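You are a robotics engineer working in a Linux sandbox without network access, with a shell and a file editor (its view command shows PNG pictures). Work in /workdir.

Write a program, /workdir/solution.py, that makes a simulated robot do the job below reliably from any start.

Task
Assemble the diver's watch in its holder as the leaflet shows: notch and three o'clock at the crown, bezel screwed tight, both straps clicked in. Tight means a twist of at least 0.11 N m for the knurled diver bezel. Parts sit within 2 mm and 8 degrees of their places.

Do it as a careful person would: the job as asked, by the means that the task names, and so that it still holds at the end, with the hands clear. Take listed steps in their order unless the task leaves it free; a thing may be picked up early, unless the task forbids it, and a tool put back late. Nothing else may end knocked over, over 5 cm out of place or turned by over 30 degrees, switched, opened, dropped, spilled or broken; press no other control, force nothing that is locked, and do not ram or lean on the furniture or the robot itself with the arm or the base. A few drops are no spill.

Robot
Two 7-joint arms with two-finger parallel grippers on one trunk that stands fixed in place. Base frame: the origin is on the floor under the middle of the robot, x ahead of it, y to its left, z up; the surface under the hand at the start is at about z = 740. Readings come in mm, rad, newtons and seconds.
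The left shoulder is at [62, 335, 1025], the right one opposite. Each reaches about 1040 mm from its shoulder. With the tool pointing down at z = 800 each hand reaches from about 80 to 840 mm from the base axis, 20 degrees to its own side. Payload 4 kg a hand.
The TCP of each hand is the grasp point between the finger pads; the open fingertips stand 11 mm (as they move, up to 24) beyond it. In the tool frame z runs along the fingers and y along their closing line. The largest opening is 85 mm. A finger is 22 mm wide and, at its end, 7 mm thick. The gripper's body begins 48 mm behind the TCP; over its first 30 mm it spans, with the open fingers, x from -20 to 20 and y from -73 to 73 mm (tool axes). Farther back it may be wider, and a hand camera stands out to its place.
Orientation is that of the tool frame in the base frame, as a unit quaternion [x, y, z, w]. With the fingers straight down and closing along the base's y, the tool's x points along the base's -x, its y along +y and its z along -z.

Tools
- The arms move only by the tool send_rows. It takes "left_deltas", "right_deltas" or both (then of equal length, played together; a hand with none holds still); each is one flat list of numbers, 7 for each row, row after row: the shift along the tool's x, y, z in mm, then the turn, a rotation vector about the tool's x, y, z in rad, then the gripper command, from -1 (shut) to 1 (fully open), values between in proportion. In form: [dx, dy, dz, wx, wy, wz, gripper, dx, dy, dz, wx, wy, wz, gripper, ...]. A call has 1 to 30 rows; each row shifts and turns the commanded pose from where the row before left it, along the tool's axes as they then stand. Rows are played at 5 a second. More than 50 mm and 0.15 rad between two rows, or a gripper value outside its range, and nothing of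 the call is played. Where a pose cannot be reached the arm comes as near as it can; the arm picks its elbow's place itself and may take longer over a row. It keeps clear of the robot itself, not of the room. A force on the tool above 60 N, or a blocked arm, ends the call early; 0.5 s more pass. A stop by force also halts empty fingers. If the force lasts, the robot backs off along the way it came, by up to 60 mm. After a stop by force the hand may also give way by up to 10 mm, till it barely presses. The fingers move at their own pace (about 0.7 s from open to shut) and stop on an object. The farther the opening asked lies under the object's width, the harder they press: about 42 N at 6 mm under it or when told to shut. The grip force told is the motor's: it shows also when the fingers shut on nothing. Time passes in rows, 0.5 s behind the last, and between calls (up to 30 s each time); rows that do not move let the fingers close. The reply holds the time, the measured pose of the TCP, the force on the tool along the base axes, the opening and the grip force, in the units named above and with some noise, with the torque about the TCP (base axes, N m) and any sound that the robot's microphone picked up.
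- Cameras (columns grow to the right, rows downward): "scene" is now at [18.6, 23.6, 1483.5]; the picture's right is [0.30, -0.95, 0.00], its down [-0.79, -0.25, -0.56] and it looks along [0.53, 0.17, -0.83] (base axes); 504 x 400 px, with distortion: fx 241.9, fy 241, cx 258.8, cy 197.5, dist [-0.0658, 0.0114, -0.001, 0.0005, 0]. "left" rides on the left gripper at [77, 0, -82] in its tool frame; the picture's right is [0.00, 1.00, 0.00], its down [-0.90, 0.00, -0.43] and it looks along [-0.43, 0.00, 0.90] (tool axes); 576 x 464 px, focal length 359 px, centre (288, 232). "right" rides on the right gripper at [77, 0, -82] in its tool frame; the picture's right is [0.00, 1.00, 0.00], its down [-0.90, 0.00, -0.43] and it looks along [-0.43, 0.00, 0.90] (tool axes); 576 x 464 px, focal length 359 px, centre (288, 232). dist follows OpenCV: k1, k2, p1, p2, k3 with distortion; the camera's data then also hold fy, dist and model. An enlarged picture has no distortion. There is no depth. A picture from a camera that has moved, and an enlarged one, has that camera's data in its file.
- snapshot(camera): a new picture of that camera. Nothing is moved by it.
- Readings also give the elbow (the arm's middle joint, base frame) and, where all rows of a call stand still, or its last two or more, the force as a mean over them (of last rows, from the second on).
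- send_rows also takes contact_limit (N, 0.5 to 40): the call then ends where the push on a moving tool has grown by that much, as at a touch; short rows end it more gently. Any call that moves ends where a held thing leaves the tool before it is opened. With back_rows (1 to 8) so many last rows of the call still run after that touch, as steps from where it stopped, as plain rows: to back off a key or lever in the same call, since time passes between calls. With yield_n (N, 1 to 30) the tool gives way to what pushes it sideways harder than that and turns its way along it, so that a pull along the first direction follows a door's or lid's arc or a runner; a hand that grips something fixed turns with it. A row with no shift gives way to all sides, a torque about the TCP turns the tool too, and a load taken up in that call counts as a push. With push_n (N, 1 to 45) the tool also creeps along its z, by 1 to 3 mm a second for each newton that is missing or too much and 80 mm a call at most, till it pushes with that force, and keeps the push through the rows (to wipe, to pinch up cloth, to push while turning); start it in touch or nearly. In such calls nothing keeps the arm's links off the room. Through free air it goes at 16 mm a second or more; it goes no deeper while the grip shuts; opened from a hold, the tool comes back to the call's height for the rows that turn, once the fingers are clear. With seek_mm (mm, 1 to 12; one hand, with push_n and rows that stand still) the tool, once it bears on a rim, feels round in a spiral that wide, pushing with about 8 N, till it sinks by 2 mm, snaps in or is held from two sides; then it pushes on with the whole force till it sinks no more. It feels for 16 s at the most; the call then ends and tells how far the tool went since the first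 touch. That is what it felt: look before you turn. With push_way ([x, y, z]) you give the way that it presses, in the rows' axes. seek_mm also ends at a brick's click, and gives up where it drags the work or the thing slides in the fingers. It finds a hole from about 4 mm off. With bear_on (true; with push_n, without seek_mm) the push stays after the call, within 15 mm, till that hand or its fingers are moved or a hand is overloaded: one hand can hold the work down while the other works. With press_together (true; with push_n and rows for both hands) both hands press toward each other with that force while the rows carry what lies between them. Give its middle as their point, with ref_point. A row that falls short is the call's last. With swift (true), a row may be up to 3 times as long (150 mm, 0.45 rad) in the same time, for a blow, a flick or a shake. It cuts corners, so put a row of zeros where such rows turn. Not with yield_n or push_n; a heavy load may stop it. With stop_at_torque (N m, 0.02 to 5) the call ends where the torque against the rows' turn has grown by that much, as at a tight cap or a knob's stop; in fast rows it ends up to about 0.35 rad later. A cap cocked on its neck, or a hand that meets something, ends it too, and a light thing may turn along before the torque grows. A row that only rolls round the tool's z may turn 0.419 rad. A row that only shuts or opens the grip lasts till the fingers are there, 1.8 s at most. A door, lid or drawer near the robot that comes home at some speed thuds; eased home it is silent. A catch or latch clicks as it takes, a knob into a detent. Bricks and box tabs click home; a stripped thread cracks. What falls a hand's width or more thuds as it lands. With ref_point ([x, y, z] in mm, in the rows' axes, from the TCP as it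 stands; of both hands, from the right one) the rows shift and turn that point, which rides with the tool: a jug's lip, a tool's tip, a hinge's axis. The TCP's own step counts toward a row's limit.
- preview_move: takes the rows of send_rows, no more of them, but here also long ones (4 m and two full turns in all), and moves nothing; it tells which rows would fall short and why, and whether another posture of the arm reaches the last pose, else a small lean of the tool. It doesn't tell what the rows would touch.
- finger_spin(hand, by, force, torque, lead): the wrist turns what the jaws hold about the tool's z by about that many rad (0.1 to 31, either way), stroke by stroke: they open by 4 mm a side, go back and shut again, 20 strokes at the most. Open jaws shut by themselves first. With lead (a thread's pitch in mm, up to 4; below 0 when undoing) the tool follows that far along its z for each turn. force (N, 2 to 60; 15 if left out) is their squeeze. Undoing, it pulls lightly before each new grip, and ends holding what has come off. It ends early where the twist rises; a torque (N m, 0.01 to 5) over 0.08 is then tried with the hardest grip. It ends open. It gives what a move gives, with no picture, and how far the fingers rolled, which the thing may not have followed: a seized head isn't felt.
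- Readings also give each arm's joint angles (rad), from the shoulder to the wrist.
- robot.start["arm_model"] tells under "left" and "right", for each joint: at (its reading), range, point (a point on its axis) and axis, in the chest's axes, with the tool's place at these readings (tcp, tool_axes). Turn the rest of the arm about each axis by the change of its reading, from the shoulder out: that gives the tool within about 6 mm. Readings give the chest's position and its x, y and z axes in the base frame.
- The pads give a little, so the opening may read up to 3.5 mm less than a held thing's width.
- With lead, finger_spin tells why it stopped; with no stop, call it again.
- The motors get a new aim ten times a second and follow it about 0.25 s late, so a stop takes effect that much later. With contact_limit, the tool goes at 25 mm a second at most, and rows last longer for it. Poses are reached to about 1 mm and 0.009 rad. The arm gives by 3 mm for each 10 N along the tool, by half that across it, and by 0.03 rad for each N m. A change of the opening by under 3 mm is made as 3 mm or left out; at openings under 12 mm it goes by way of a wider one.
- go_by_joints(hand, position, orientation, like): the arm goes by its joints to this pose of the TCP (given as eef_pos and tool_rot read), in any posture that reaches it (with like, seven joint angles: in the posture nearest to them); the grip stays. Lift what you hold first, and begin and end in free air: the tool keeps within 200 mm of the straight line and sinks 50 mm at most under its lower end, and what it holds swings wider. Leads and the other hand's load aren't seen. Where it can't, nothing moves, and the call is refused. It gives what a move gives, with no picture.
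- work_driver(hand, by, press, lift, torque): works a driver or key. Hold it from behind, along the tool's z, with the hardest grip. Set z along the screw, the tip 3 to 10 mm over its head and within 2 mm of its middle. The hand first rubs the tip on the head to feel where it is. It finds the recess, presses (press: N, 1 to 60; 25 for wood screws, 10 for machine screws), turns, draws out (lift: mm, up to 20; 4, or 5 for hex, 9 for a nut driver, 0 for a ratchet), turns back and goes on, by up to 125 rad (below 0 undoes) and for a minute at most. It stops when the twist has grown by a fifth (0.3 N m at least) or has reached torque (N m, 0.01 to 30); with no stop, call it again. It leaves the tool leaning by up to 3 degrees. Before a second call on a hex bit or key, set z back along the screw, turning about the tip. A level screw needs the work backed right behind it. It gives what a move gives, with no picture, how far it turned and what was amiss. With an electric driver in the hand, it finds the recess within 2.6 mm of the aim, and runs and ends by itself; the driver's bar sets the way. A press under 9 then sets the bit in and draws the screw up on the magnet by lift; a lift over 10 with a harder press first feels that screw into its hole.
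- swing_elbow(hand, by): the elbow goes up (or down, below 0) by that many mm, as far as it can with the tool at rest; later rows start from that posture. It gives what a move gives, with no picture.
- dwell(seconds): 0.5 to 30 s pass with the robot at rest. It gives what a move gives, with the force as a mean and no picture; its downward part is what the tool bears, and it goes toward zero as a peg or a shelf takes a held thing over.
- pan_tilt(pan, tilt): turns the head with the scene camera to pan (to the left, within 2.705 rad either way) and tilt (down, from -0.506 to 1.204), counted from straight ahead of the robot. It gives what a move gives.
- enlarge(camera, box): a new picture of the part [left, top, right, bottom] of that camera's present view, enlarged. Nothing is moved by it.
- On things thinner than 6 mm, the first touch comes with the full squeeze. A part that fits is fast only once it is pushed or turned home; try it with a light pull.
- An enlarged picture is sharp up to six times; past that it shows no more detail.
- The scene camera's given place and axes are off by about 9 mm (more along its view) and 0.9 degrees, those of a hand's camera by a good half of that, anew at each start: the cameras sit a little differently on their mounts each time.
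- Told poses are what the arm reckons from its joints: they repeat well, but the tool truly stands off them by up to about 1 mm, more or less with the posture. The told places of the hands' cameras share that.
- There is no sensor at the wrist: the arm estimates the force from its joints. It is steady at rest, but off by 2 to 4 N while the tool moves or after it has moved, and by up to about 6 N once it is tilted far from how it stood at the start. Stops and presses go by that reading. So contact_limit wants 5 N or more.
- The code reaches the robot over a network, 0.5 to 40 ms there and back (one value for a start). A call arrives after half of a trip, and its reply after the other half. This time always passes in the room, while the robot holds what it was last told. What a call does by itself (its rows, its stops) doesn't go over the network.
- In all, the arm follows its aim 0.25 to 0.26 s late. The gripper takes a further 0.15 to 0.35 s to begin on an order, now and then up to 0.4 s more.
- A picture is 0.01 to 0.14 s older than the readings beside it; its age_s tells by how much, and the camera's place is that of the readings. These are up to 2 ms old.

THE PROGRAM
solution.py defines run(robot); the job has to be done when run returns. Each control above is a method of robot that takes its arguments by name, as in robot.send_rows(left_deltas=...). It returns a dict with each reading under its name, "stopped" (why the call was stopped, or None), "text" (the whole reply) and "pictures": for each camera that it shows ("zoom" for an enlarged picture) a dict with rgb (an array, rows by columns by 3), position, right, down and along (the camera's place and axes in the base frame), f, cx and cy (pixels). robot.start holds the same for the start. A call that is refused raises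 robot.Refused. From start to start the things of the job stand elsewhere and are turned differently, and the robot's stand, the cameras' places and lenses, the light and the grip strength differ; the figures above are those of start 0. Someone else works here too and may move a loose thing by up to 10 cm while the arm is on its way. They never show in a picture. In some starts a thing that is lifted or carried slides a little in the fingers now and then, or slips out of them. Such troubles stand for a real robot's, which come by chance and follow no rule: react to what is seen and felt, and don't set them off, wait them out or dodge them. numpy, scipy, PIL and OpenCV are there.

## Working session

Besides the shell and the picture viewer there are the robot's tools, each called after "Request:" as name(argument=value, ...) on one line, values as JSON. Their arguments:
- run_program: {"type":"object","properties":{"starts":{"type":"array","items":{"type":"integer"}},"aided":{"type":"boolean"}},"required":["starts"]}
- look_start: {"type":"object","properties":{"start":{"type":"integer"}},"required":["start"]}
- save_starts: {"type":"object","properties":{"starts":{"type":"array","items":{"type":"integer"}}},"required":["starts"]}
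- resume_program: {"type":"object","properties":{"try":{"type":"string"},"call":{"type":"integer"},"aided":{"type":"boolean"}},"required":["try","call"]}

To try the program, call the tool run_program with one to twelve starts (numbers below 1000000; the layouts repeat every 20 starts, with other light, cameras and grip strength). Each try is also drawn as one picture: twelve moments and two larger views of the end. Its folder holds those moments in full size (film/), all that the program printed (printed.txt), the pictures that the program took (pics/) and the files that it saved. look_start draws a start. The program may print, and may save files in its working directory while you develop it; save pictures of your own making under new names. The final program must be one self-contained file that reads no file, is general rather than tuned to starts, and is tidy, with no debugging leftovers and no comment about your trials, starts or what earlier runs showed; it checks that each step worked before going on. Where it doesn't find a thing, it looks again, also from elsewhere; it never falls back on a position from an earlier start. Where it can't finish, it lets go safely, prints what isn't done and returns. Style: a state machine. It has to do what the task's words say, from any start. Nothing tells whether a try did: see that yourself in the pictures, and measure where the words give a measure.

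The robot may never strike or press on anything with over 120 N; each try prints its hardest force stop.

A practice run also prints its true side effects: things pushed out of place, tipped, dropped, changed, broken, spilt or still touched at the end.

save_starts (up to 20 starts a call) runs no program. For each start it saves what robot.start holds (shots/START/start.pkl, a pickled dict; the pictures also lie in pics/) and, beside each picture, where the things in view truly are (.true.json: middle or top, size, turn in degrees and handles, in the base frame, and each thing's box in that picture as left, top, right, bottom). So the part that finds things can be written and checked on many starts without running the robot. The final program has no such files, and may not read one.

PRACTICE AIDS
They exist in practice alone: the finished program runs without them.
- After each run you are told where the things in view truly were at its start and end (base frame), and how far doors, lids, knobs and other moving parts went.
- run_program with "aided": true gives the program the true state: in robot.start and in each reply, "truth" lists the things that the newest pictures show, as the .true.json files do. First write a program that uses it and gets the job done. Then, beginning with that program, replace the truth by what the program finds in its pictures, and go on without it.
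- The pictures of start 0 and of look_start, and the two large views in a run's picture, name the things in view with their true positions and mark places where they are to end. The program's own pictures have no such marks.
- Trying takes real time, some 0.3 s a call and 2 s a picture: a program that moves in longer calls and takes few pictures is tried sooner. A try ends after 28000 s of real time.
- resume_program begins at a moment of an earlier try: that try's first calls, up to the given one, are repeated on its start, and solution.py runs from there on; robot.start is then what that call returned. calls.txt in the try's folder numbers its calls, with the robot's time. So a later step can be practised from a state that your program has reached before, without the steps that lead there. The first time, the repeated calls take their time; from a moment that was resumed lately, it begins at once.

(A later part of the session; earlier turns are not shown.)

View /workdir/runs/002_start1/pics/000_scene.png

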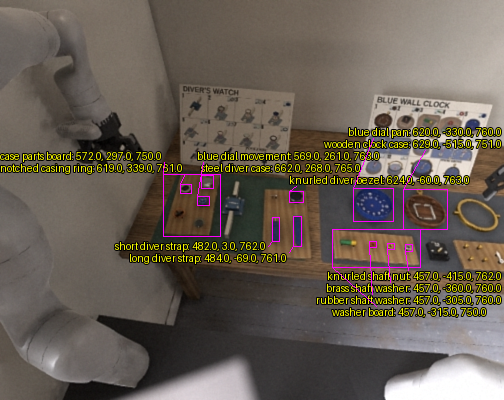

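```bash
cd /workdir && python3 -c "
import json,pickle,numpy as np,cv2
ims=[]
for s in range(20):
    d=pickle.load(open(f'shots/{s}/start.pkl','rb'))
    ims.append(d['pictures']['scene']['rgb'])
    th={}
    for c in ['scene','left','right']:
        for t in json.load(open(f'shots/{s}/pics/000_{c}.true.json'))['things']: th[t['name']]=t
    print(s,d['left_eef_pos'],d['right_eef_pos'],d['head pan, tilt'],d['chest position'])
    for n,t in th.items():
        if any(k in n for k in ['diver','ring','movement','parts board','leaflet','holder']): print('    ',n,t['centre'],t['yaw'],t['size'],t['foot_top_z'])
for k in range(2):
    g=np.vstack([np.hstack(ims[k*10+r*4:k*10+r*4+4]) if k*10+r*4+4<=20 else np.zeros((400,504*4,3),np.uint8) for r in range(3)])
    cv2.imwrite(f'pics/sheet{k}.png',g[...,::-1])
"
```

```text
0 [556.8, 389.4, 1003.7] [535.0, -92.5, 1023.2] [0.307, 0.977] [0.0, -0.0, 1024.8]
     steel diver case [610.0, 238.0, 765.0] -101.0 [47.0, 60.0, 12.0] [759.0, 770.0]
     notched casing ring [586.0, 318.0, 761.0] -101.0 [38.0, 38.0, 5.0] [759.0, 764.0]
     blue dial movement [518.0, 255.0, 763.0] -101.0 [38.0, 38.0, 7.0] [759.0, 766.0]
     stemmed diver crown [607.0, 64.0, 763.0] -99.0 [22.0, 9.0, 9.0] [759.0, 767.0]
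     orange dial ring [478.0, 338.0, 760.0] -101.0 [38.0, 38.0, 2.0] [759.0, 761.0]
     knurled diver bezel [595.0, -12.0, 763.0] -99.0 [46.0, 46.0, 7.0] [759.0, 766.0]
     short diver strap [470.0, 81.0, 762.0] -99.0 [24.0, 89.0, 5.0] [759.0, 764.0]
     long diver strap [456.0, 10.0, 761.0] -99.0 [24.0, 114.0, 4.0] [759.0, 763.0]
     case parts board [530.0, 290.0, 750.0] -101.0 [150.0, 270.0, 21.0] [740.0, 761.0]
     strap parts board [507.0, 38.0, 752.0] -99.0 [150.0, 270.0, 25.0] [740.0, 765.0]
     leaflet [833.0, 199.0, 873.0] -95.0 [420.0, 193.0, 265.0] [740.0, 1005.0]
1 [469.4, 415.9, 1022.5] [477.2, -557.4, 1007.7] [0.106, 0.897] [-0.2, -0.0, 1024.8]
     steel diver case [662.0, 268.0, 765.0] -86.0 [47.0, 60.0, 12.0] [759.0, 770.0]
     notched casing ring [619.0, 339.0, 761.0] -86.0 [38.0, 38.0, 5.0] [759.0, 764.0]
     blue dial movement [569.0, 261.0, 763.0] -86.0 [38.0, 38.0, 7.0] [759.0, 766.0]
     orange dial ring [509.0, 331.0, 760.0] -86.0 [38.0, 38.0, 2.0] [759.0, 761.0]
     thick diver crystal [480.0, 255.0, 761.0] -86.0 [38.0, 38.0, 4.0] [759.0, 762.0]
     knurled diver bezel [624.0, -60.0, 763.0] -86.0 [46.0, 46.0, 7.0] [759.0, 766.0]
     short diver strap [482.0, 3.0, 762.0] -86.0 [24.0, 89.0, 5.0] [759.0, 764.0]
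     long diver strap [484.0, -69.0, 761.0] -86.0 [24.0, 114.0, 4.0] [759.0, 763.0]
     case parts board [572.0, 297.0, 750.0] -86.0 [150.0, 270.0, 21.0] [740.0, 761.0]
2 [502.8, 374.6, 1040.6] [457.0, -51.9, 987.3] [0.251, 0.998] [-0.1, -0.1, 1024.8]
     steel diver case [537.0, 247.0, 765.0] -93.0 [47.0, 60.0, 12.0] [759.0, 770.0]
     notched casing ring [502.0, 323.0, 761.0] -93.0 [38.0, 38.0, 5.0] [759.0, 764.0]
     blue dial movement [444.0, 251.0, 763.0] -93.0 [38.0, 38.0, 7.0] [759.0, 766.0]
     stemmed diver crown [571.0, 79.0, 763.0] -74.0 [22.0, 9.0, 9.0] [759.0, 767.0]
     orange dial ring [393.0, 328.0, 760.0] -93.0 [38.0, 38.0, 2.0] [759.0, 761.0]
     knurled diver bezel [592.0, 4.0, 763.0] -74.0 [46.0, 46.0, 7.0] [759.0, 766.0]
     short diver strap [440.0, 35.0, 762.0] -74.0 [24.0, 89.0, 5.0] [759.0, 764.0]
     long diver strap [457.0, -35.0, 761.0] -74.0 [24.0, 114.0, 4.0] [759.0, 763.0]
     strap parts board [491.0, 12.0, 752.0] -74.0 [150.0, 270.0, 25.0] [740.0, 765.0]
     case parts board [451.0, 287.0, 750.0] -93.0 [150.0, 270.0, 21.0] [740.0, 761.0]
3 [480.7, 402.1, 1017.8] [374.9, -27.8, 1042.6] [0.396, 0.899] [-0.1, -0.0, 1024.9]
     steel diver case [619.0, 285.0, 765.0] -96.0 [47.0, 60.0, 12.0] [759.0, 770.0]
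     notched casing ring [588.0, 363.0, 761.0] -96.0 [38.0, 38.0, 5.0] [759.0, 764.0]
     blue dial movement [526.0, 294.0, 763.0] -96.0 [38.0, 38.0, 7.0] [759.0, 766.0]
     stemmed diver crown [608.0, 33.0, 763.0] -101.0 [22.0, 9.0, 9.0] [759.0, 767.0]
     orange dial ring [479.0, 374.0, 760.0] -96.0 [38.0, 38.0, 2.0] [759.0, 761.0]
     thick diver crystal [436.0, 303.0, 761.0] -96.0 [38.0, 38.0, 4.0] [759.0, 762.0]
     knurled diver bezel [592.0, -43.0, 763.0] -101.0 [46.0, 46.0, 7.0] [759.0, 766.0]
     short diver strap [472.0, 54.0, 762.0] -101.0 [24.0, 89.0, 5.0] [759.0, 764.0]
     long diver strap [455.0, -16.0, 761.0] -101.0 [24.0, 114.0, 4.0] [759.0, 763.0]
     case parts board [535.0, 330.0, 750.0] -96.0 [150.0, 270.0, 21.0] [740.0, 761.0]
     strap parts board [506.0, 10.0, 752.0] -101.0 [150.0, 270.0, 25.0] [740.0, 765.0]
     leaflet [819.0, 226.0, 873.0] -84.0 [420.0, 193.0, 265.0] [740.0, 1005.0]
4 [491.4, 414.5, 1070.7] [459.0, -29.1, 986.9] [0.147, 0.735] [-0.0, -0.1, 1024.8]
     steel diver case [665.0, 353.0, 765.0] -78.0 [47.0, 60.0, 12.0] [759.0, 770.0]
     notched casing ring [612.0, 417.0, 761.0] -78.0 [38.0, 38.0, 5.0] [759.0, 764.0]
     blue dial movement [574.0, 333.0, 763.0] -78.0 [38.0, 38.0, 7.0] [759.0, 766.0]
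     stemmed diver crown [627.0, 78.0, 763.0] -71.0 [22.0, 9.0, 9.0] [759.0, 767.0]
     orange dial ring [504.0, 393.0, 760.0] -78.0 [38.0, 38.0, 2.0] [759.0, 761.0]
     thick diver crystal [486.0, 314.0, 761.0] -78.0 [38.0, 38.0, 4.0] [759.0, 762.0]
     knurled diver bezel [652.0, 5.0, 763.0] -71.0 [46.0, 46.0, 7.0] [759.0, 766.0]
     short diver strap [498.0, 27.0, 762.0] -71.0 [24.0, 89.0, 5.0] [759.0, 764.0]
     long diver strap [520.0, -41.0, 761.0] -71.0 [24.0, 114.0, 4.0] [759.0, 763.0]
     strap parts board [550.0, 7.0, 752.0] -71.0 [150.0, 270.0, 25.0] [740.0, 765.0]
     case parts board [571.0, 369.0, 750.0] -78.0 [150.0, 270.0, 21.0] [740.0, 761.0]
5 [538.8, 405.8, 1029.0] [454.7, -69.3, 1040.3] [0.262, 0.962] [0.0, -0.2, 1024.8]
     steel diver case [626.0, 299.0, 765.0] -85.0 [47.0, 60.0, 12.0] [759.0, 770.0]
     notched casing ring [582.0, 370.0, 761.0] -85.0 [38.0, 38.0, 5.0] [759.0, 764.0]
     blue dial movement [534.0, 291.0, 763.0] -85.0 [38.0, 38.0, 7.0] [759.0, 766.0]
     stemmed diver crown [594.0, 49.0, 763.0] -90.0 [22.0, 9.0, 9.0] [759.0, 767.0]
     orange dial ring [472.0, 360.0, 760.0] -85.0 [38.0, 38.0, 2.0] [759.0, 761.0]
     thick diver crystal [444.0, 283.0, 761.0] -85.0 [38.0, 38.0, 4.0] [759.0, 762.0]
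     knurled diver bezel [595.0, -28.0, 763.0] -90.0 [46.0, 46.0, 7.0] [759.0, 766.0]
     short diver strap [457.0, 43.0, 762.0] -90.0 [24.0, 89.0, 5.0] [759.0, 764.0]
     long diver strap [455.0, -29.0, 761.0] -90.0 [24.0, 114.0, 4.0] [759.0, 763.0]
     case parts board [535.0, 327.0, 750.0] -85.0 [150.0, 270.0, 21.0] [740.0, 761.0]
     strap parts board [499.0, 8.0, 752.0] -90.0 [150.0, 270.0, 25.0] [740.0, 765.0]
6 [505.4, 372.0, 1022.1] [375.8, -16.6, 1060.7] [0.515, 0.949] [0.0, 0.0, 1024.8]
     steel diver case [552.0, 254.0, 765.0] -87.0 [47.0, 60.0, 12.0] [759.0, 770.0]
     notched casing ring [510.0, 326.0, 761.0] -87.0 [38.0, 38.0, 5.0] [759.0, 764.0]
     blue dial movement [459.0, 249.0, 763.0] -87.0 [38.0, 38.0, 7.0] [759.0, 766.0]
     stemmed diver crown [563.0, 69.0, 763.0] -72.0 [22.0, 9.0, 9.0] [759.0, 767.0]
     orange dial ring [400.0, 320.0, 760.0] -87.0 [38.0, 38.0, 2.0] [759.0, 761.0]
     thick diver crystal [369.0, 244.0, 761.0] -87.0 [38.0, 38.0, 4.0] [759.0, 762.0]
     knurled diver bezel [587.0, -4.0, 763.0] -72.0 [46.0, 46.0, 7.0] [759.0, 766.0]
     short diver strap [434.0, 21.0, 762.0] -72.0 [24.0, 89.0, 5.0] [759.0, 764.0]
     long diver strap [454.0, -48.0, 761.0] -72.0 [24.0, 114.0, 4.0] [759.0, 763.0]
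     case parts board [462.0, 285.0, 750.0] -87.0 [150.0, 270.0, 21.0] [740.0, 761.0]
     strap parts board [486.0, 0.0, 752.0] -72.0 [150.0, 270.0, 25.0] [740.0, 765.0]
7 [363.4, 483.3, 1052.0] [376.3, 3.9, 1066.8] [0.531, 0.946] [0.1, 0.2, 1024.8]
     steel diver case [613.0, 391.0, 765.0] -81.0 [47.0, 60.0, 12.0] [759.0, 770.0]
     notched casing ring [564.0, 458.0, 761.0] -81.0 [38.0, 38.0, 5.0] [759.0, 764.0]
     blue dial movement [521.0, 376.0, 763.0] -81.0 [38.0, 38.0, 7.0] [759.0, 766.0]
     stemmed diver crown [622.0, 190.0, 763.0] -72.0 [22.0, 9.0, 9.0] [759.0, 767.0]
     orange dial ring [455.0, 441.0, 760.0] -81.0 [38.0, 38.0, 2.0] [759.0, 761.0]
     thick diver crystal [432.0, 362.0, 761.0] -81.0 [38.0, 38.0, 4.0] [759.0, 762.0]
     knurled diver bezel [646.0, 116.0, 763.0] -72.0 [46.0, 46.0, 7.0] [759.0, 766.0]
     short diver strap [493.0, 141.0, 762.0] -72.0 [24.0, 89.0, 5.0] [759.0, 764.0]
     long diver strap [513.0, 72.0, 761.0] -72.0 [24.0, 114.0, 4.0] [759.0, 763.0]
     case parts board [520.0, 413.0, 750.0] -81.0 [150.0, 270.0, 21.0] [740.0, 761.0]
     strap parts board [544.0, 121.0, 752.0] -72.0 [150.0, 270.0, 25.0] [740.0, 765.0]
8 [457.1, 292.9, 1066.4] [455.0, -69.1, 1032.0] [0.038, 0.759] [-0.0, -0.1, 1024.9]
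     steel diver case [664.0, 270.0, 765.0] -90.0 [47.0, 60.0, 12.0] [759.0, 770.0]
     notched casing ring [627.0, 344.0, 761.0] -90.0 [38.0, 38.0, 5.0] [759.0, 764.0]
     blue dial movement [571.0, 270.0, 763.0] -90.0 [38.0, 38.0, 7.0] [759.0, 766.0]
     stemmed diver crown [694.0, -19.0, 763.0] -113.0 [22.0, 9.0, 9.0] [759.0, 767.0]
     orange dial ring [517.0, 344.0, 760.0] -90.0 [38.0, 38.0, 2.0] [759.0, 761.0]
     thick diver crystal [481.0, 270.0, 761.0] -90.0 [38.0, 38.0, 4.0] [759.0, 762.0]
     knurled diver bezel [663.0, -90.0, 763.0] -113.0 [46.0, 46.0, 7.0] [759.0, 766.0]
     short diver strap [565.0, 31.0, 762.0] -113.0 [24.0, 89.0, 5.0] [759.0, 764.0]
     long diver strap [534.0, -34.0, 761.0] -113.0 [24.0, 114.0, 4.0] [759.0, 763.0]
     strap parts board [590.0, -19.0, 752.0] -113.0 [150.0, 270.0, 25.0] [740.0, 765.0]
     case parts board [577.0, 306.0, 750.0] -90.0 [150.0, 270.0, 21.0] [740.0, 761.0]
9 [490.4, 411.2, 1095.4] [375.4, -20.6, 1052.8] [0.291, 1.023] [0.0, -0.1, 1024.9]
     steel diver case [500.0, 236.0, 765.0] -120.0 [47.0, 60.0, 12.0] [759.0, 770.0]
     notched casing ring [504.0, 319.0, 761.0] -120.0 [38.0, 38.0, 5.0] [759.0, 764.0]
     blue dial movement [420.0, 283.0, 763.0] -120.0 [38.0, 38.0, 7.0] [759.0, 766.0]
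     stemmed diver crown [543.0, 83.0, 763.0] -81.0 [22.0, 9.0, 9.0] [759.0, 767.0]
     orange dial ring [409.0, 374.0, 760.0] -120.0 [38.0, 38.0, 2.0] [759.0, 761.0]
     knurled diver bezel [555.0, 6.0, 763.0] -81.0 [46.0, 46.0, 7.0] [759.0, 766.0]
     short diver strap [408.0, 56.0, 762.0] -81.0 [24.0, 89.0, 5.0] [759.0, 764.0]
     long diver strap [416.0, -15.0, 761.0] -81.0 [24.0, 114.0, 4.0] [759.0, 763.0]
     strap parts board [455.0, 27.0, 752.0] -81.0 [150.0, 270.0, 25.0] [740.0, 765.0]
     case parts board [442.0, 311.0, 750.0] -120.0 [150.0, 270.0, 21.0] [740.0, 761.0]
     leaflet [730.0, 239.0, 873.0] -85.0 [420.0, 193.0, 265.0] [740.0, 1005.0]
10 [468.2, 416.7, 1040.1] [374.6, -37.1, 1051.4] [0.311, 0.915] [-0.0, -0.0, 1024.7]
     steel diver case [679.0, 284.0, 765.0] -94.0 [47.0, 60.0, 12.0] [759.0, 770.0]
     notched casing ring [647.0, 361.0, 761.0] -94.0 [38.0, 38.0, 5.0] [759.0, 764.0]
     blue dial movement [586.0, 291.0, 763.0] -94.0 [38.0, 38.0, 7.0] [759.0, 766.0]
     stemmed diver crown [692.0, 59.0, 763.0] -81.0 [22.0, 9.0, 9.0] [759.0, 767.0]
     orange dial ring [537.0, 369.0, 760.0] -94.0 [38.0, 38.0, 2.0] [759.0, 761.0]
     thick diver crystal [497.0, 298.0, 761.0] -94.0 [38.0, 38.0, 4.0] [759.0, 762.0]
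     knurled diver bezel [703.0, -18.0, 763.0] -81.0 [46.0, 46.0, 7.0] [759.0, 766.0]
     short diver strap [557.0, 33.0, 762.0] -81.0 [24.0, 89.0, 5.0] [759.0, 764.0]
     long diver strap [565.0, -39.0, 761.0] -81.0 [24.0, 114.0, 4.0] [759.0, 763.0]
     case parts board [594.0, 327.0, 750.0] -94.0 [150.0, 270.0, 21.0] [740.0, 761.0]
     strap parts board [604.0, 3.0, 752.0] -81.0 [150.0, 270.0, 25.0] [740.0, 765.0]
11 [393.7, 373.6, 1010.1] [376.1, -9.1, 1035.7] [0.339, 1.019] [0.1, -0.1, 1025.0]
     steel diver case [534.0, 264.0, 765.0] -88.0 [47.0, 60.0, 12.0] [759.0, 770.0]
     notched casing ring [493.0, 336.0, 761.0] -88.0 [38.0, 38.0, 5.0] [759.0, 764.0]
     blue dial movement [441.0, 260.0, 763.0] -88.0 [38.0, 38.0, 7.0] [759.0, 766.0]
     stemmed diver crown [555.0, 79.0, 763.0] -87.0 [22.0, 9.0, 9.0] [759.0, 767.0]
     orange dial ring [383.0, 332.0, 760.0] -88.0 [38.0, 38.0, 2.0] [759.0, 761.0]
     thick diver crystal [351.0, 257.0, 761.0] -88.0 [38.0, 38.0, 4.0] [759.0, 762.0]
     knurled diver bezel [559.0, 1.0, 763.0] -87.0 [46.0, 46.0, 7.0] [759.0, 766.0]
     short diver strap [418.0, 66.0, 762.0] -87.0 [24.0, 89.0, 5.0] [759.0, 764.0]
     long diver strap [419.0, -6.0, 761.0] -87.0 [24.0, 114.0, 4.0] [759.0, 763.0]
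     case parts board [445.0, 296.0, 750.0] -88.0 [150.0, 270.0, 21.0] [740.0, 761.0]
     strap parts board [462.0, 33.0, 752.0] -87.0 [150.0, 270.0, 25.0] [740.0, 765.0]
12 [262.9, 269.6, 1067.6] [373.2, -46.4, 1032.6] [0.197, 1.023] [-0.1, 0.1, 1024.8]
     steel diver case [548.0, 285.0, 765.0] -85.0 [47.0, 60.0, 12.0] [759.0, 770.0]
     notched casing ring [504.0, 355.0, 761.0] -85.0 [38.0, 38.0, 5.0] [759.0, 764.0]
     blue dial movement [456.0, 277.0, 763.0] -85.0 [38.0, 38.0, 7.0] [759.0, 766.0]
     stemmed diver crown [548.0, -8.0, 763.0] -114.0 [22.0, 9.0, 9.0] [759.0, 767.0]
     orange dial ring [394.0, 345.0, 760.0] -85.0 [38.0, 38.0, 2.0] [759.0, 761.0]
     thick diver crystal [366.0, 268.0, 761.0] -85.0 [38.0, 38.0, 4.0] [759.0, 762.0]
     knurled diver bezel [517.0, -79.0, 763.0] -114.0 [46.0, 46.0, 7.0] [759.0, 766.0]
     short diver strap [420.0, 42.0, 762.0] -114.0 [24.0, 89.0, 5.0] [759.0, 764.0]
     long diver strap [388.0, -23.0, 761.0] -114.0 [24.0, 114.0, 4.0] [759.0, 763.0]
     strap parts board [444.0, -8.0, 752.0] -114.0 [150.0, 270.0, 25.0] [740.0, 765.0]
     case parts board [457.0, 313.0, 750.0] -85.0 [150.0, 270.0, 21.0] [740.0, 761.0]
13 [424.1, 459.9, 1073.6] [373.6, -44.8, 1032.6] [0.34, 0.972] [-0.1, 0.1, 1024.8]
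     steel diver case [615.0, 305.0, 765.0] -105.0 [47.0, 60.0, 12.0] [759.0, 770.0]
     notched casing ring [598.0, 387.0, 761.0] -105.0 [38.0, 38.0, 5.0] [759.0, 764.0]
     blue dial movement [525.0, 330.0, 763.0] -105.0 [38.0, 38.0, 7.0] [759.0, 766.0]
     stemmed diver crown [609.0, 28.0, 763.0] -110.0 [22.0, 9.0, 9.0] [759.0, 767.0]
     orange dial ring [492.0, 416.0, 760.0] -105.0 [38.0, 38.0, 2.0] [759.0, 761.0]
     thick diver crystal [439.0, 354.0, 761.0] -105.0 [38.0, 38.0, 4.0] [759.0, 762.0]
     knurled diver bezel [582.0, -45.0, 763.0] -110.0 [46.0, 46.0, 7.0] [759.0, 766.0]
     short diver strap [477.0, 69.0, 762.0] -110.0 [24.0, 89.0, 5.0] [759.0, 764.0]
     long diver strap [451.0, 2.0, 761.0] -110.0 [24.0, 114.0, 4.0] [759.0, 763.0]
     strap parts board [505.0, 21.0, 752.0] -110.0 [150.0, 270.0, 25.0] [740.0, 765.0]
     case parts board [540.0, 363.0, 750.0] -105.0 [150.0, 270.0, 21.0] [740.0, 761.0]
14 [439.0, 320.8, 1048.4] [457.2, -50.7, 1014.3] [0.251, 1.014] [0.1, 0.0, 1024.5]
     steel diver case [514.0, 252.0, 765.0] -87.0 [47.0, 60.0, 12.0] [759.0, 770.0]
     notched casing ring [471.0, 324.0, 761.0] -87.0 [38.0, 38.0, 5.0] [759.0, 764.0]
     blue dial movement [421.0, 247.0, 763.0] -87.0 [38.0, 38.0, 7.0] [759.0, 766.0]
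     stemmed diver crown [590.0, -23.0, 763.0] -116.0 [22.0, 9.0, 9.0] [759.0, 767.0]
     orange dial ring [362.0, 317.0, 760.0] -87.0 [38.0, 38.0, 2.0] [759.0, 761.0]
     thick diver crystal [331.0, 242.0, 761.0] -87.0 [38.0, 38.0, 4.0] [759.0, 762.0]
     knurled diver bezel [555.0, -93.0, 763.0] -116.0 [46.0, 46.0, 7.0] [759.0, 766.0]
     short diver strap [464.0, 33.0, 762.0] -116.0 [24.0, 89.0, 5.0] [759.0, 764.0]
     long diver strap [430.0, -31.0, 761.0] -116.0 [24.0, 114.0, 4.0] [759.0, 763.0]
     strap parts board [486.0, -18.0, 752.0] -116.0 [150.0, 270.0, 25.0] [740.0, 765.0]
     case parts board [424.0, 283.0, 750.0] -87.0 [150.0, 270.0, 21.0] [740.0, 761.0]
15 [438.7, 320.8, 1064.6] [537.0, -83.9, 991.1] [0.222, 0.93] [-0.2, 0.0, 1024.7]
     steel diver case [620.0, 250.0, 765.0] -99.0 [47.0, 60.0, 12.0] [759.0, 770.0]
     notched casing ring [593.0, 329.0, 761.0] -99.0 [38.0, 38.0, 5.0] [759.0, 764.0]
     blue dial movement [528.0, 264.0, 763.0] -99.0 [38.0, 38.0, 7.0] [759.0, 766.0]
     stemmed diver crown [648.0, 38.0, 763.0] -82.0 [22.0, 9.0, 9.0] [759.0, 767.0]
     orange dial ring [484.0, 346.0, 760.0] -99.0 [38.0, 38.0, 2.0] [759.0, 761.0]
     thick diver crystal [439.0, 278.0, 761.0] -99.0 [38.0, 38.0, 4.0] [759.0, 762.0]
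     knurled diver bezel [659.0, -39.0, 763.0] -82.0 [46.0, 46.0, 7.0] [759.0, 766.0]
     short diver strap [512.0, 13.0, 762.0] -82.0 [24.0, 89.0, 5.0] [759.0, 764.0]
     long diver strap [520.0, -59.0, 761.0] -82.0 [24.0, 114.0, 4.0] [759.0, 763.0]
     strap parts board [560.0, -17.0, 752.0] -82.0 [150.0, 270.0, 25.0] [740.0, 765.0]
     case parts board [538.0, 299.0, 750.0] -99.0 [150.0, 270.0, 21.0] [740.0, 761.0]
16 [268.1, 374.0, 1052.0] [376.0, -9.2, 1062.4] [0.36, 0.946] [-0.0, 0.1, 1024.7]
     steel diver case [575.0, 335.0, 765.0] -97.0 [47.0, 60.0, 12.0] [759.0, 770.0]
     notched casing ring [547.0, 413.0, 761.0] -97.0 [38.0, 38.0, 5.0] [759.0, 764.0]
     blue dial movement [483.0, 346.0, 763.0] -97.0 [38.0, 38.0, 7.0] [759.0, 766.0]
     stemmed diver crown [624.0, 171.0, 763.0] -75.0 [22.0, 9.0, 9.0] [759.0, 767.0]
     orange dial ring [438.0, 427.0, 760.0] -97.0 [38.0, 38.0, 2.0] [759.0, 761.0]
     thick diver crystal [394.0, 358.0, 761.0] -97.0 [38.0, 38.0, 4.0] [759.0, 762.0]
     knurled diver bezel [644.0, 97.0, 763.0] -75.0 [46.0, 46.0, 7.0] [759.0, 766.0]
     short diver strap [492.0, 131.0, 762.0] -75.0 [24.0, 89.0, 5.0] [759.0, 764.0]
     long diver strap [509.0, 61.0, 761.0] -75.0 [24.0, 114.0, 4.0] [759.0, 763.0]
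     strap parts board [543.0, 107.0, 752.0] -75.0 [150.0, 270.0, 25.0] [740.0, 765.0]
     case parts board [493.0, 382.0, 750.0] -97.0 [150.0, 270.0, 21.0] [740.0, 761.0]
17 [468.1, 416.7, 1024.2] [454.0, -74.3, 1068.4] [0.215, 0.991] [0.1, -0.0, 1024.8]
     steel diver case [598.0, 296.0, 765.0] -77.0 [47.0, 60.0, 12.0] [759.0, 770.0]
     notched casing ring [544.0, 359.0, 761.0] -77.0 [38.0, 38.0, 5.0] [759.0, 764.0]
     blue dial movement [508.0, 274.0, 763.0] -77.0 [38.0, 38.0, 7.0] [759.0, 766.0]
     stemmed diver crown [566.0, 72.0, 763.0] -79.0 [22.0, 9.0, 9.0] [759.0, 767.0]
     orange dial ring [437.0, 334.0, 760.0] -77.0 [38.0, 38.0, 2.0] [759.0, 761.0]
     thick diver crystal [420.0, 253.0, 761.0] -77.0 [38.0, 38.0, 4.0] [759.0, 762.0]
     knurled diver bezel [582.0, -4.0, 763.0] -79.0 [46.0, 46.0, 7.0] [759.0, 766.0]
     short diver strap [433.0, 40.0, 762.0] -79.0 [24.0, 89.0, 5.0] [759.0, 764.0]
     long diver strap [444.0, -32.0, 761.0] -79.0 [24.0, 114.0, 4.0] [759.0, 763.0]
     case parts board [505.0, 310.0, 750.0] -77.0 [150.0, 270.0, 21.0] [740.0, 761.0]
     strap parts board [481.0, 13.0, 752.0] -79.0 [150.0, 270.0, 25.0] [740.0, 765.0]
     leaflet [785.0, 37.0, 873.0] -91.0 [420.0, 193.0, 265.0] [740.0, 1005.0]
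18 [450.4, 430.0, 1061.8] [376.3, 16.0, 1052.5] [0.358, 1.037] [0.1, -0.1, 1024.8]
     steel diver case [628.0, 296.0, 765.0] -103.0 [47.0, 60.0, 12.0] [759.0, 770.0]
     notched casing ring [608.0, 377.0, 761.0] -103.0 [38.0, 38.0, 5.0] [759.0, 764.0]
     blue dial movement [538.0, 317.0, 763.0] -103.0 [38.0, 38.0, 7.0] [759.0, 766.0]
     stemmed diver crown [572.0, 63.0, 763.0] -107.0 [22.0, 9.0, 9.0] [759.0, 767.0]
     orange dial ring [501.0, 402.0, 760.0] -103.0 [38.0, 38.0, 2.0] [759.0, 761.0]
     thick diver crystal [450.0, 338.0, 761.0] -103.0 [38.0, 38.0, 4.0] [759.0, 762.0]
     knurled diver bezel [549.0, -11.0, 763.0] -107.0 [46.0, 46.0, 7.0] [759.0, 766.0]
     short diver strap [439.0, 98.0, 762.0] -107.0 [24.0, 89.0, 5.0] [759.0, 764.0]
     long diver strap [415.0, 30.0, 761.0] -107.0 [24.0, 114.0, 4.0] [759.0, 763.0]
     strap parts board [469.0, 51.0, 752.0] -107.0 [150.0, 270.0, 25.0] [740.0, 765.0]
     case parts board [551.0, 351.0, 750.0] -103.0 [150.0, 270.0, 21.0] [740.0, 761.0]
19 [435.7, 451.0, 1065.2] [375.4, 23.4, 1055.5] [0.199, 0.855] [-0.1, -0.0, 1024.7]
     steel diver case [534.0, 286.0, 765.0] -96.0 [47.0, 60.0, 12.0] [759.0, 770.0]
     notched casing ring [504.0, 364.0, 761.0] -96.0 [38.0, 38.0, 5.0] [759.0, 764.0]
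     blue dial movement [442.0, 296.0, 763.0] -96.0 [38.0, 38.0, 7.0] [759.0, 766.0]
     stemmed diver crown [497.0, 107.0, 763.0] -69.0 [22.0, 9.0, 9.0] [759.0, 767.0]
     orange dial ring [395.0, 375.0, 760.0] -96.0 [38.0, 38.0, 2.0] [759.0, 761.0]
     thick diver crystal [352.0, 305.0, 761.0] -96.0 [38.0, 38.0, 4.0] [759.0, 762.0]
     knurled diver bezel [525.0, 35.0, 763.0] -69.0 [46.0, 46.0, 7.0] [759.0, 766.0]
     short diver strap [371.0, 52.0, 762.0] -69.0 [24.0, 89.0, 5.0] [759.0, 764.0]
     long diver strap [395.0, -16.0, 761.0] -69.0 [24.0, 114.0, 4.0] [759.0, 763.0]
     strap parts board [424.0, 34.0, 752.0] -69.0 [150.0, 270.0, 25.0] [740.0, 765.0]
     case parts board [451.0, 331.0, 750.0] -96.0 [150.0, 270.0, 21.0] [740.0, 761.0]
     leaflet [739.0, 113.0, 873.0] -83.0 [420.0, 193.0, 265.0] [740.0, 1005.0]
```

View /workdir/pics/sheet0.png

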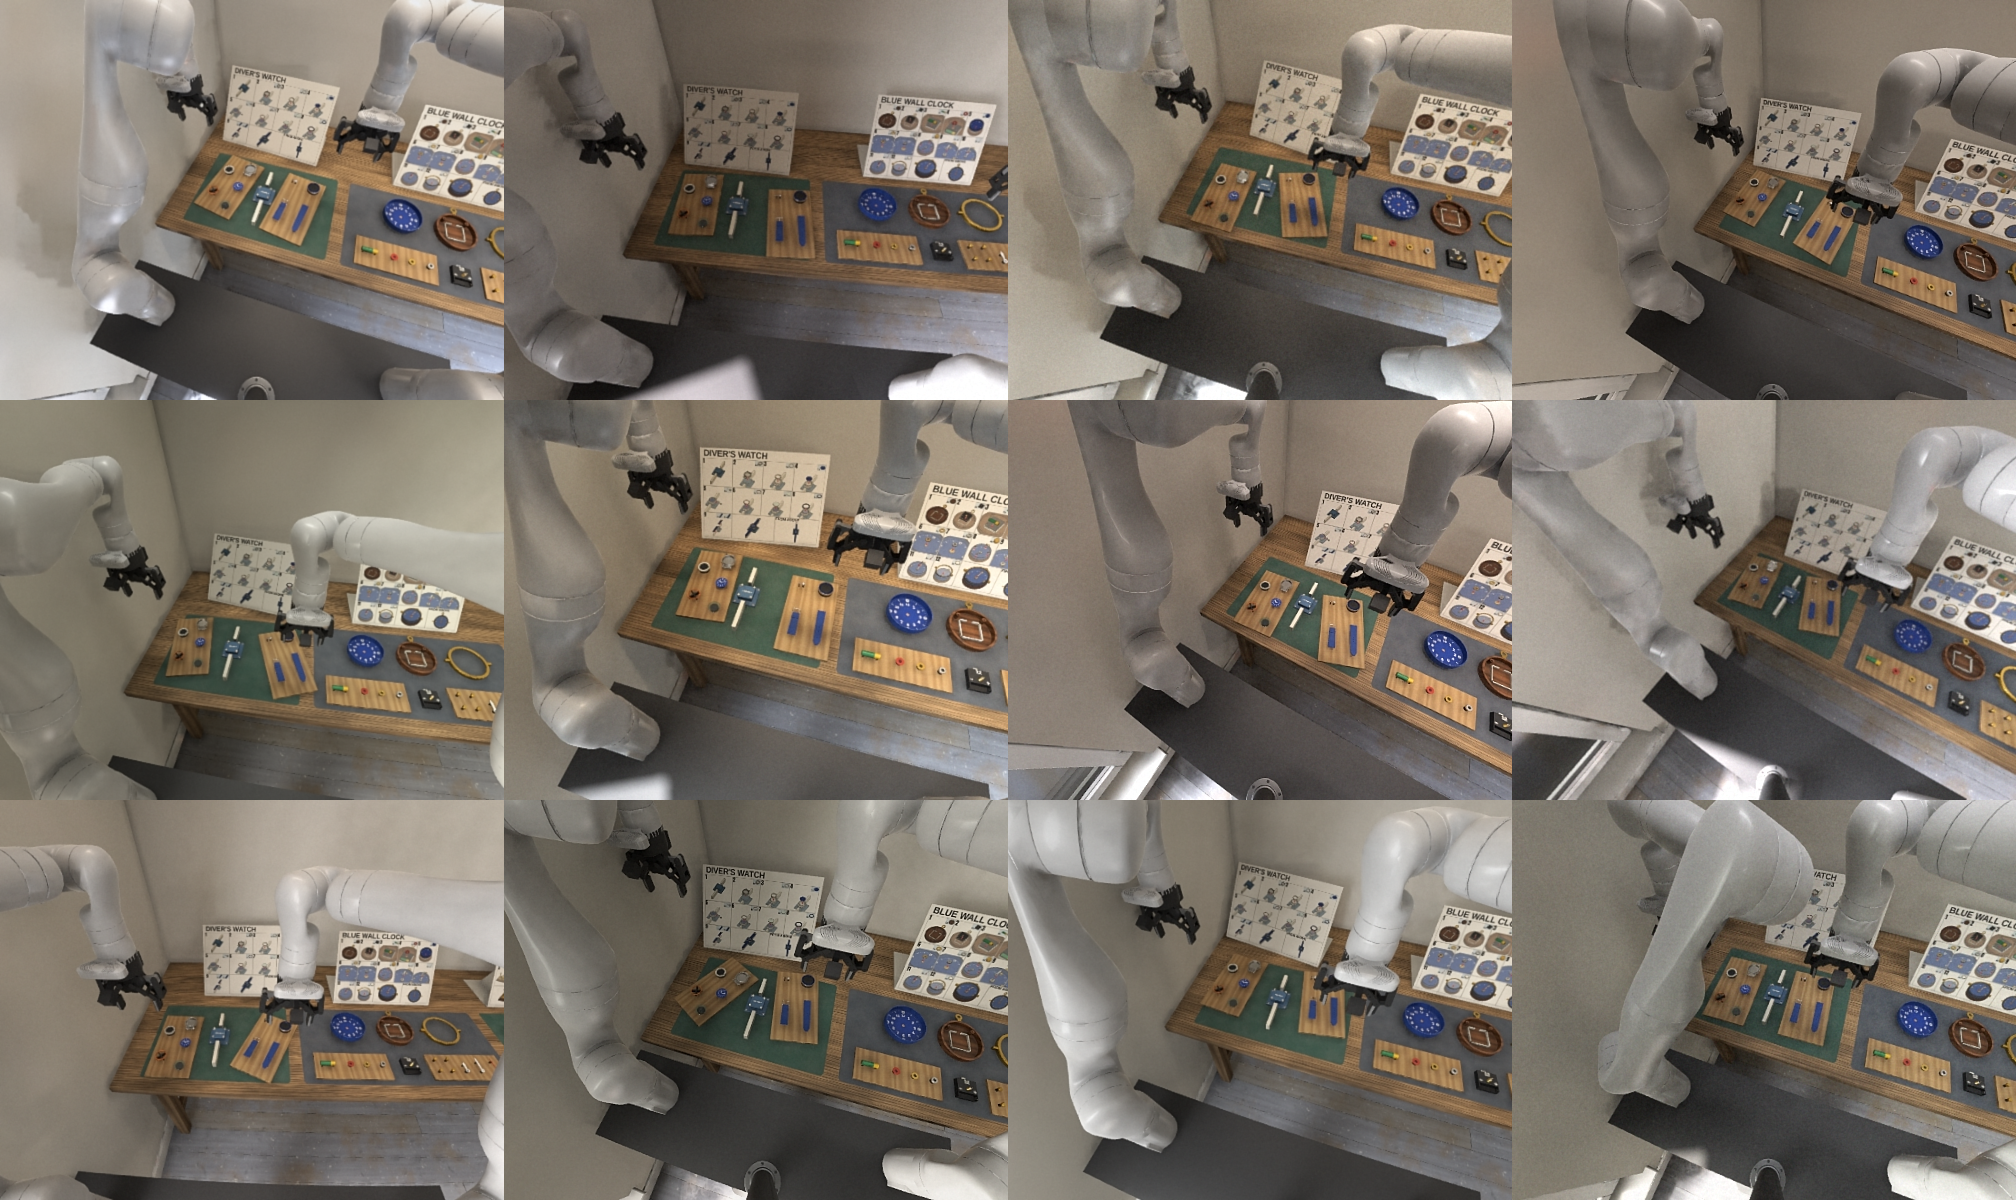

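```bash
mkdir -p /workdir/dev && cd /workdir && cat > dev/lib0.py <<'EOF'
import numpy as np, cv2, pickle, math
from scipy.spatial.transform import Rotation as Rot

DOWN = np.array([[-1.,0,0],[0,1,0],[0,0,-1]])
def Rz(a): return Rot.from_euler('z', a, degrees=True).as_matrix()
def Ry(a): return Rot.from_euler('y', a, degrees=True).as_matrix()
def Rx(a): return Rot.from_euler('x', a, degrees=True).as_matrix()
CAMP = np.array([77.,0,-82])
CAMA = np.array([-0.431,0,0.902])

class Bot:
    def __init__(s, robot):
        s.r = robot; s.last = robot.start; s.n = 0
        s.grip = {h: s.last[h+'_width']/85*2-1 for h in ('left','right')}
        for h in s.grip: s.grip[h] = float(np.clip(s.grip[h],-1,1))
    def pose(s, h):
        return np.array(s.last[h+'_eef_pos'],float), Rot.from_quat(s.last[h+'_tool_rot']).as_matrix()
    def call(s, name, **k):
        out = getattr(s.r, name)(**k)
        if 'left_eef_pos' in out: s.last = out
        return out
    def rows(s, h, p, R, step=40., turn=0.13, n=None, frm=None):
        p0, R0 = frm or s.pose(h)
        p = np.array(p,float)
        rv = Rot.from_matrix(R0.T@R).as_rotvec()
        n = n or max(1, int(math.ceil(max(np.linalg.norm(p-p0)/step, np.linalg.norm(rv)/turn))))
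        out=[]; Rc=R0
        for i in range(n):
            out.append([*(Rc.T@((p-p0)/n)), *(rv/n), s.grip[h]])
            Rc = Rc@Rot.from_rotvec(rv/n).as_matrix()
        return out
    def send(s, h, rows, **k):
        for i in range(0,len(rows),30):
            out = s.call('send_rows', **{h+'_deltas':[float(v) for r in rows[i:i+30] for v in r]}, **k)
            if out['stopped']: break
        return out
    def move(s, h, p, R, step=40., turn=0.13, hold=0, **k):
        rows = s.rows(h,p,R,step,turn) + [[0,0,0,0,0,0,s.grip[h]]]*hold
        return s.send(h, rows, **k)
    def width(s, h, w, n=4):
        s.grip[h] = float(np.clip(w/85*2-1,-1,1))
        return s.send(h, [[0,0,0,0,0,0,s.grip[h]]]*n)
    def save(s, name, pic):
        cv2.imwrite(name+'.png', pic['rgb'][...,::-1])
        pickle.dump((pic, {k:v for k,v in s.last.items() if k!='pictures'}), open(name+'.pkl','wb'))
    def snap(s, cam, name):
        o = s.call('snapshot', camera=cam); p = o['pictures'][cam]; s.save(name,p); return p
    def zoom(s, cam, box, name):
        o = s.call('enlarge', camera=cam, box=[int(b) for b in box]); p = o['pictures']['zoom']; s.save(name,p); return p
    def aim(s, h, target, R, dist, **k):
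        cam = np.array(target,float) - R@CAMA*dist
        return s.move(h, cam - R@CAMP, R, **k)
def proj(pic, P):
    d = np.asarray(P,float)-pic['position']
    z = d@pic['along']
    return np.stack([pic['cx']+pic['f']*(d@pic['right'])/z, pic['cy']+pic['f']*(d@pic['down'])/z],-1)
EOF
cat dev/lib0.py > solution.py; cat >> solution.py <<'EOF'
def run(robot):
    b = Bot(robot)
    print(robot.start.get('truth'))
    print([m for m in dir(robot) if not m.startswith('_')])
    o = b.move('right',[450,-350,1050],DOWN)
    print(o['text']); print({k:(v if k!='pictures' else list(v)) for k,v in o.items() if k not in('text','truth')})
    R = Ry(-40)@DOWN
    o = b.aim('left',[820,199,873],R,400)
    print(o['text'])
    p = b.snap('left','leaf')
    for j in range(3):
        for i in range(4):
            pass
    o = b.call('enlarge',camera='left',box=[80,90,500,380]); print(o['text'], list(o)); b.save('leafz',o['pictures']['zoom'])
    print({k:(v if k!='rgb' else v.shape) for k,v in o['pictures']['zoom'].items()})
    b.snap('scene','scene')
EOF
```

```text
(no output)
```

Request:
run_program(starts=[0], aided=true)

```text
start 0: the program ran to its end; ended at 4 s after 5 calls; force stops 0; side effects: none; picture: runs/003_start0/film.png
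truly, at the start (base frame, mm): steel diver case middle [610.0, 238.0, 765.0], turned -101.0 degrees; notched casing ring middle [586.0, 318.0, 761.0], turned -101.0 degrees; blue dial movement middle [518.0, 255.0, 763.0], turned -101.0 degrees; stemmed diver crown middle [607.0, 64.0, 763.0], turned -99.0 degrees; orange dial ring middle [478.0, 338.0, 760.0], turned -101.0 degrees; knurled diver bezel middle [595.0, -12.0, 763.0], turned -99.0 degrees; short diver strap middle [470.0, 81.0, 762.0], turned -99.0 degrees; long diver strap middle [456.0, 10.0, 761.0], turned -99.0 degrees; case parts board middle [530.0, 290.0, 750.0], turned -101.0 degrees; strap parts board middle [507.0, 38.0, 752.0], turned -99.0 degrees; clock battery middle [407.0, -227.0, 761.0], turned -90.0 degrees; blue dial pan middle [570.0, -330.0, 760.0], turned -90.0 degrees; rubber shaft washer middle [407.0, -305.0, 760.0], turned -90.0 degrees; dial rest middle [570.0, -330.0, 746.0], turned -90.0 degrees; leaflet middle [833.0, 199.0, 873.0], turned -95.0 degrees; washer board middle [407.0, -315.0, 750.0], turned -90.0 degrees
truly, at the end (base frame, mm): steel diver case middle [610.0, 238.0, 765.0], turned -101.0 degrees; notched casing ring middle [586.0, 318.0, 761.0], turned -101.0 degrees; blue dial movement middle [518.0, 255.0, 763.0], turned -101.0 degrees; knurled diver bezel middle [595.0, -12.0, 763.0], turned -99.0 degrees; short diver strap middle [470.0, 81.0, 762.0], turned -99.0 degrees; long diver strap middle [456.0, 10.0, 761.0], turned -99.0 degrees; brass shaft washer middle [407.0, -360.0, 760.0], turned -90.0 degrees; case parts board middle [530.0, 290.0, 750.0], turned -101.0 degrees; rubber shaft washer middle [407.0, -305.0, 760.0], turned -90.0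 degrees; knurled shaft nut middle [407.0, -415.0, 762.0], turned -90.0 degrees; washer board middle [407.0, -315.0, 750.0], turned -90.0 degrees; clock battery middle [407.0, -227.0, 761.0], turned -90.0 degrees; blue dial pan middle [570.0, -330.0, 760.0], turned -90.0 degrees; dial rest middle [570.0, -330.0, 746.0], turned -90.0 degrees; leaflet middle [833.0, 199.0, 873.0], turned -95.0 degrees; strap parts board middle [507.0, 38.0, 752.0], turned -99.0 degrees
1.0, 0.0, 0.001]
right_wrist_force: [-0.1, -0.3, 0.1]
right_moment: [0.11, -0.03, -0.1]
right_width: 85.3
right_grip_force: 0.0
right_joint angles: [-0.497, 0.253, -0.571, 1.599, 0.14, 1.328, 3.049]
right_elbow: [145.9, -384.2, 1433.0]
right joints allow a turn about the tool's z of: [6.283, 0.0]
chest position: [0.0, -0.0, 1024.8]
chest axes: [[1.0, 0.0, 0.0], [0.0, 1.0, 0.0], [0.0, 0.0, 1.0]]
head pan, tilt: [0.307, 0.977]
{'stopped': None, 'time_s': 2.7, 'left_eef_pos': [556.8, 389.5, 1003.8], 'left_tool_rot': [0.0, 1.0, 0.0, 0.0], 'left_wrist_force': [0.1, 0.0, 0.2], 'left_moment': [-0.04, 0.05, 0.05], 'left_width': 85.3, 'left_grip_force': 0.1, 'left_joint angles': [0.41, 0.602, 0.937, 1.374, -0.48, 1.401, -2.62], 'left_elbow': [284.9, 241.0, 1369.1], 'right_eef_pos': [450.6, -349.7, 1049.9], 'right_tool_rot': [0.0, 1.0, 0.0, 0.001], 'right_wrist_force': [-0.1, -0.3, 0.1], 'right_moment': [0.11, -0.03, -0.1], 'right_width': 85.3, 'right_grip_force': 0.0, 'right_joint angles': [-0.497, 0.253, -0.571, 1.599, 0.14, 1.328, 3.049], 'right_elbow': [145.9, -384.2, 1433.0], "right joints allow a turn about the tool's z of": [6.283, 0.0], 'chest position': [0.0, -0.0, 1024.8], 'chest axes': [[1.0, 0.0, 0.0], [0.0, 1.0, 0.0], [0.0, 0.0, 1.0]], 'head pan, tilt': [0.307, 0.977], 'pictures': []}
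time_s: 4.4
left_eef_pos: [568.2, 198.9, 1025.2]
left_tool_rot: [-0.001, 0.939, 0.002, 0.344]
left_wrist_force: [0.1, -0.4, -1.2]
left_moment: [-0.08, 0.14, -0.01]
left_width: 85.3
left_grip_force: 0.0
left_joint angles: [1.379, 0.335, 1.257, 2.016, -0.45, 0.349, -3.028]
left_elbow: [97.0, 190.0, 1420.0]
right_eef_pos: [450.7, -349.7, 1049.8]
right_tool_rot: [0.0, 1.0, 0.0, 0.001]
right_wrist_force: [-0.1, -0.6, -0.4]
right_moment: [0.11, -0.03, -0.09]
right_width: 85.3
right_grip_force: 0.1
right_joint angles: [-0.497, 0.253, -0.571, 1.599, 0.14, 1.33, 3.049]
right_elbow: [147.1, -384.1, 1433.0]
left joints allow a turn about the tool's z of: [6.283, -0.698]
chest position: [0.0, -0.0, 1024.8]
chest axes: [[1.0, 0.0, 0.0], [0.0, 1.0, 0.0], [0.0, 0.0, 1.0]]
head pan, tilt: [0.307, 0.977]
1.37 times; it has an f, cx and cy of its own ['stopped', 'text', '1.37 times; it has an f, cx and cy of its own', 'truth', 'pictures']
{'position': array([ 458. ,  198.7, 1037.7]), 'right': array([-0.0027,  1.    ,  0.0041]), 'down': array([ 0.4114, -0.0026,  0.9114]), 'along': array([ 0.9114,  0.0041, -0.4114]), 'f': 492.1, 'cx': 285.3, 'cy': 227.9, 'age_s': 0.131, 'rgb': (464, 576, 3)}
```

```bash
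cd /workdir; ls -R runs/003_start0; cat runs/003_start0/calls.txt; head -c 3000 runs/003_start0/printed.txt | tail -c 1200
```

```text
runs/003_start0:
calls.txt
film
film.png
leaf.pkl
leaf.png
leafz.pkl
leafz.png
pics
printed.txt
scene.pkl
scene.png
solution.py

runs/003_start0/film:
00_0s.png
01_0s.png
02_0s.png
03_4s.png
04_4s.png
05_4s.png
06_4s.png
07_4s.png
08_4s.png
09_4s.png
10_4s.png
11_4s.png

runs/003_start0/pics:
000_left.json
000_left.png
000_right.json
000_right.png
000_scene.json
000_scene.png
003_left.json
003_left.png
004_zoom.json
004_zoom.png
005_scene.json
005_scene.png
1 2.7 s send_rows
2 4.4 s send_rows
3 4.4 s snapshot
4 4.4 s enlarge
5 4.5 s snapshot
e': [407.0, -305.0, 760.0], 'size': [21.0, 21.0, 2.0], 'yaw': -90.0, 'tilt': 0, 'foot_top_z': [759.0, 761.0]}, {'name': 'dial rest', 'centre': [570.0, -330.0, 746.0], 'size': [72.0, 72.0, 12.0], 'yaw': -90.0, 'tilt': 0, 'foot_top_z': [740.0, 752.0]}, {'name': 'leaflet', 'centre': [833.0, 199.0, 873.0], 'size': [420.0, 193.0, 265.0], 'yaw': -95.0, 'tilt': 0, 'foot_top_z': [740.0, 1005.0]}, {'name': 'washer board', 'centre': [407.0, -315.0, 750.0], 'size': [260.0, 100.0, 21.0], 'yaw': -90.0, 'tilt': 0, 'foot_top_z': [740.0, 761.0]}]
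['Refused', 'start']
time_s: 2.7
left_eef_pos: [556.8, 389.5, 1003.8]
left_tool_rot: [0.0, 1.0, 0.0, 0.0]
left_wrist_force: [0.1, 0.0, 0.2]
left_moment: [-0.04, 0.05, 0.05]
left_width: 85.3
left_grip_force: 0.1
left_joint angles: [0.41, 0.602, 0.937, 1.374, -0.48, 1.401, -2.62]
left_elbow: [284.9, 241.0, 1369.1]
right_eef_pos: [450.6, -349.7, 1049.9]
right_tool_rot: [0.0, 1.0, 0.0, 0.001]
right_wrist_force: [-0.1, -0.3, 0.1]
right_moment: [0.11, -0.03, -0.1]
right_width: 85.3
right_grip_force: 0.0
right_joint angles: [-0.497, 0.253, -0.571, 1.599, 0.14, 1.328, 3.049]
right_elbow: [145.9, -384.2, 1433.0]
right joints allow a turn about the tool's z of: [6.
```

View /workdir/runs/003_start0/film.png

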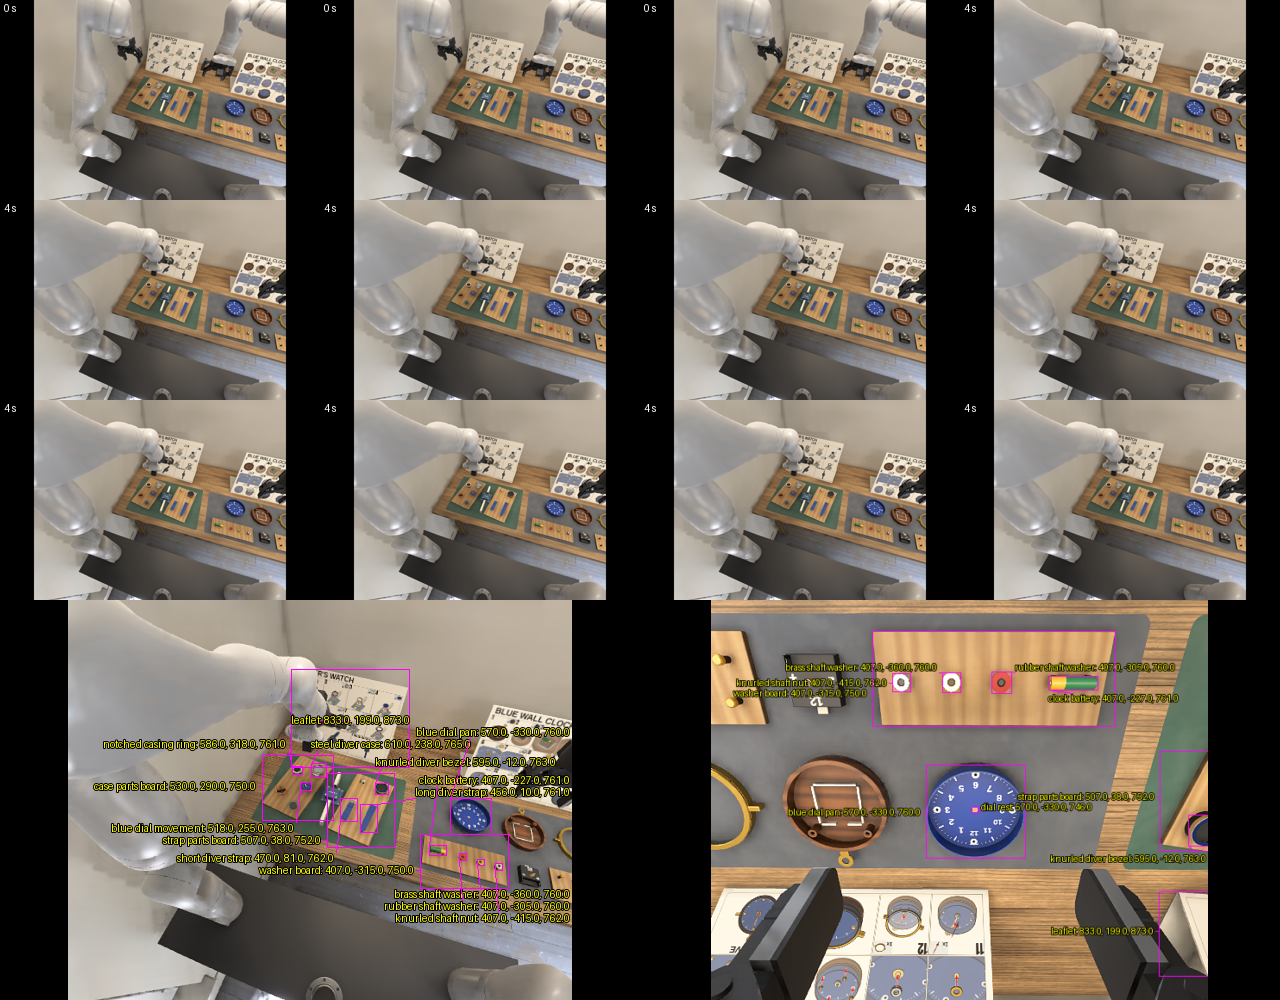

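```bash
cd /workdir; python3 -c "
import cv2,numpy as np
a=cv2.imread('runs/003_start0/leaf.png');b=cv2.imread('runs/003_start0/leafz.png')
cv2.imwrite('pics/v.png',cv2.resize(np.hstack([a,b])[::-1,::-1],None,fx=1.6,fy=1.6,interpolation=cv2.INTER_CUBIC))"
```

```text
(no output)
```

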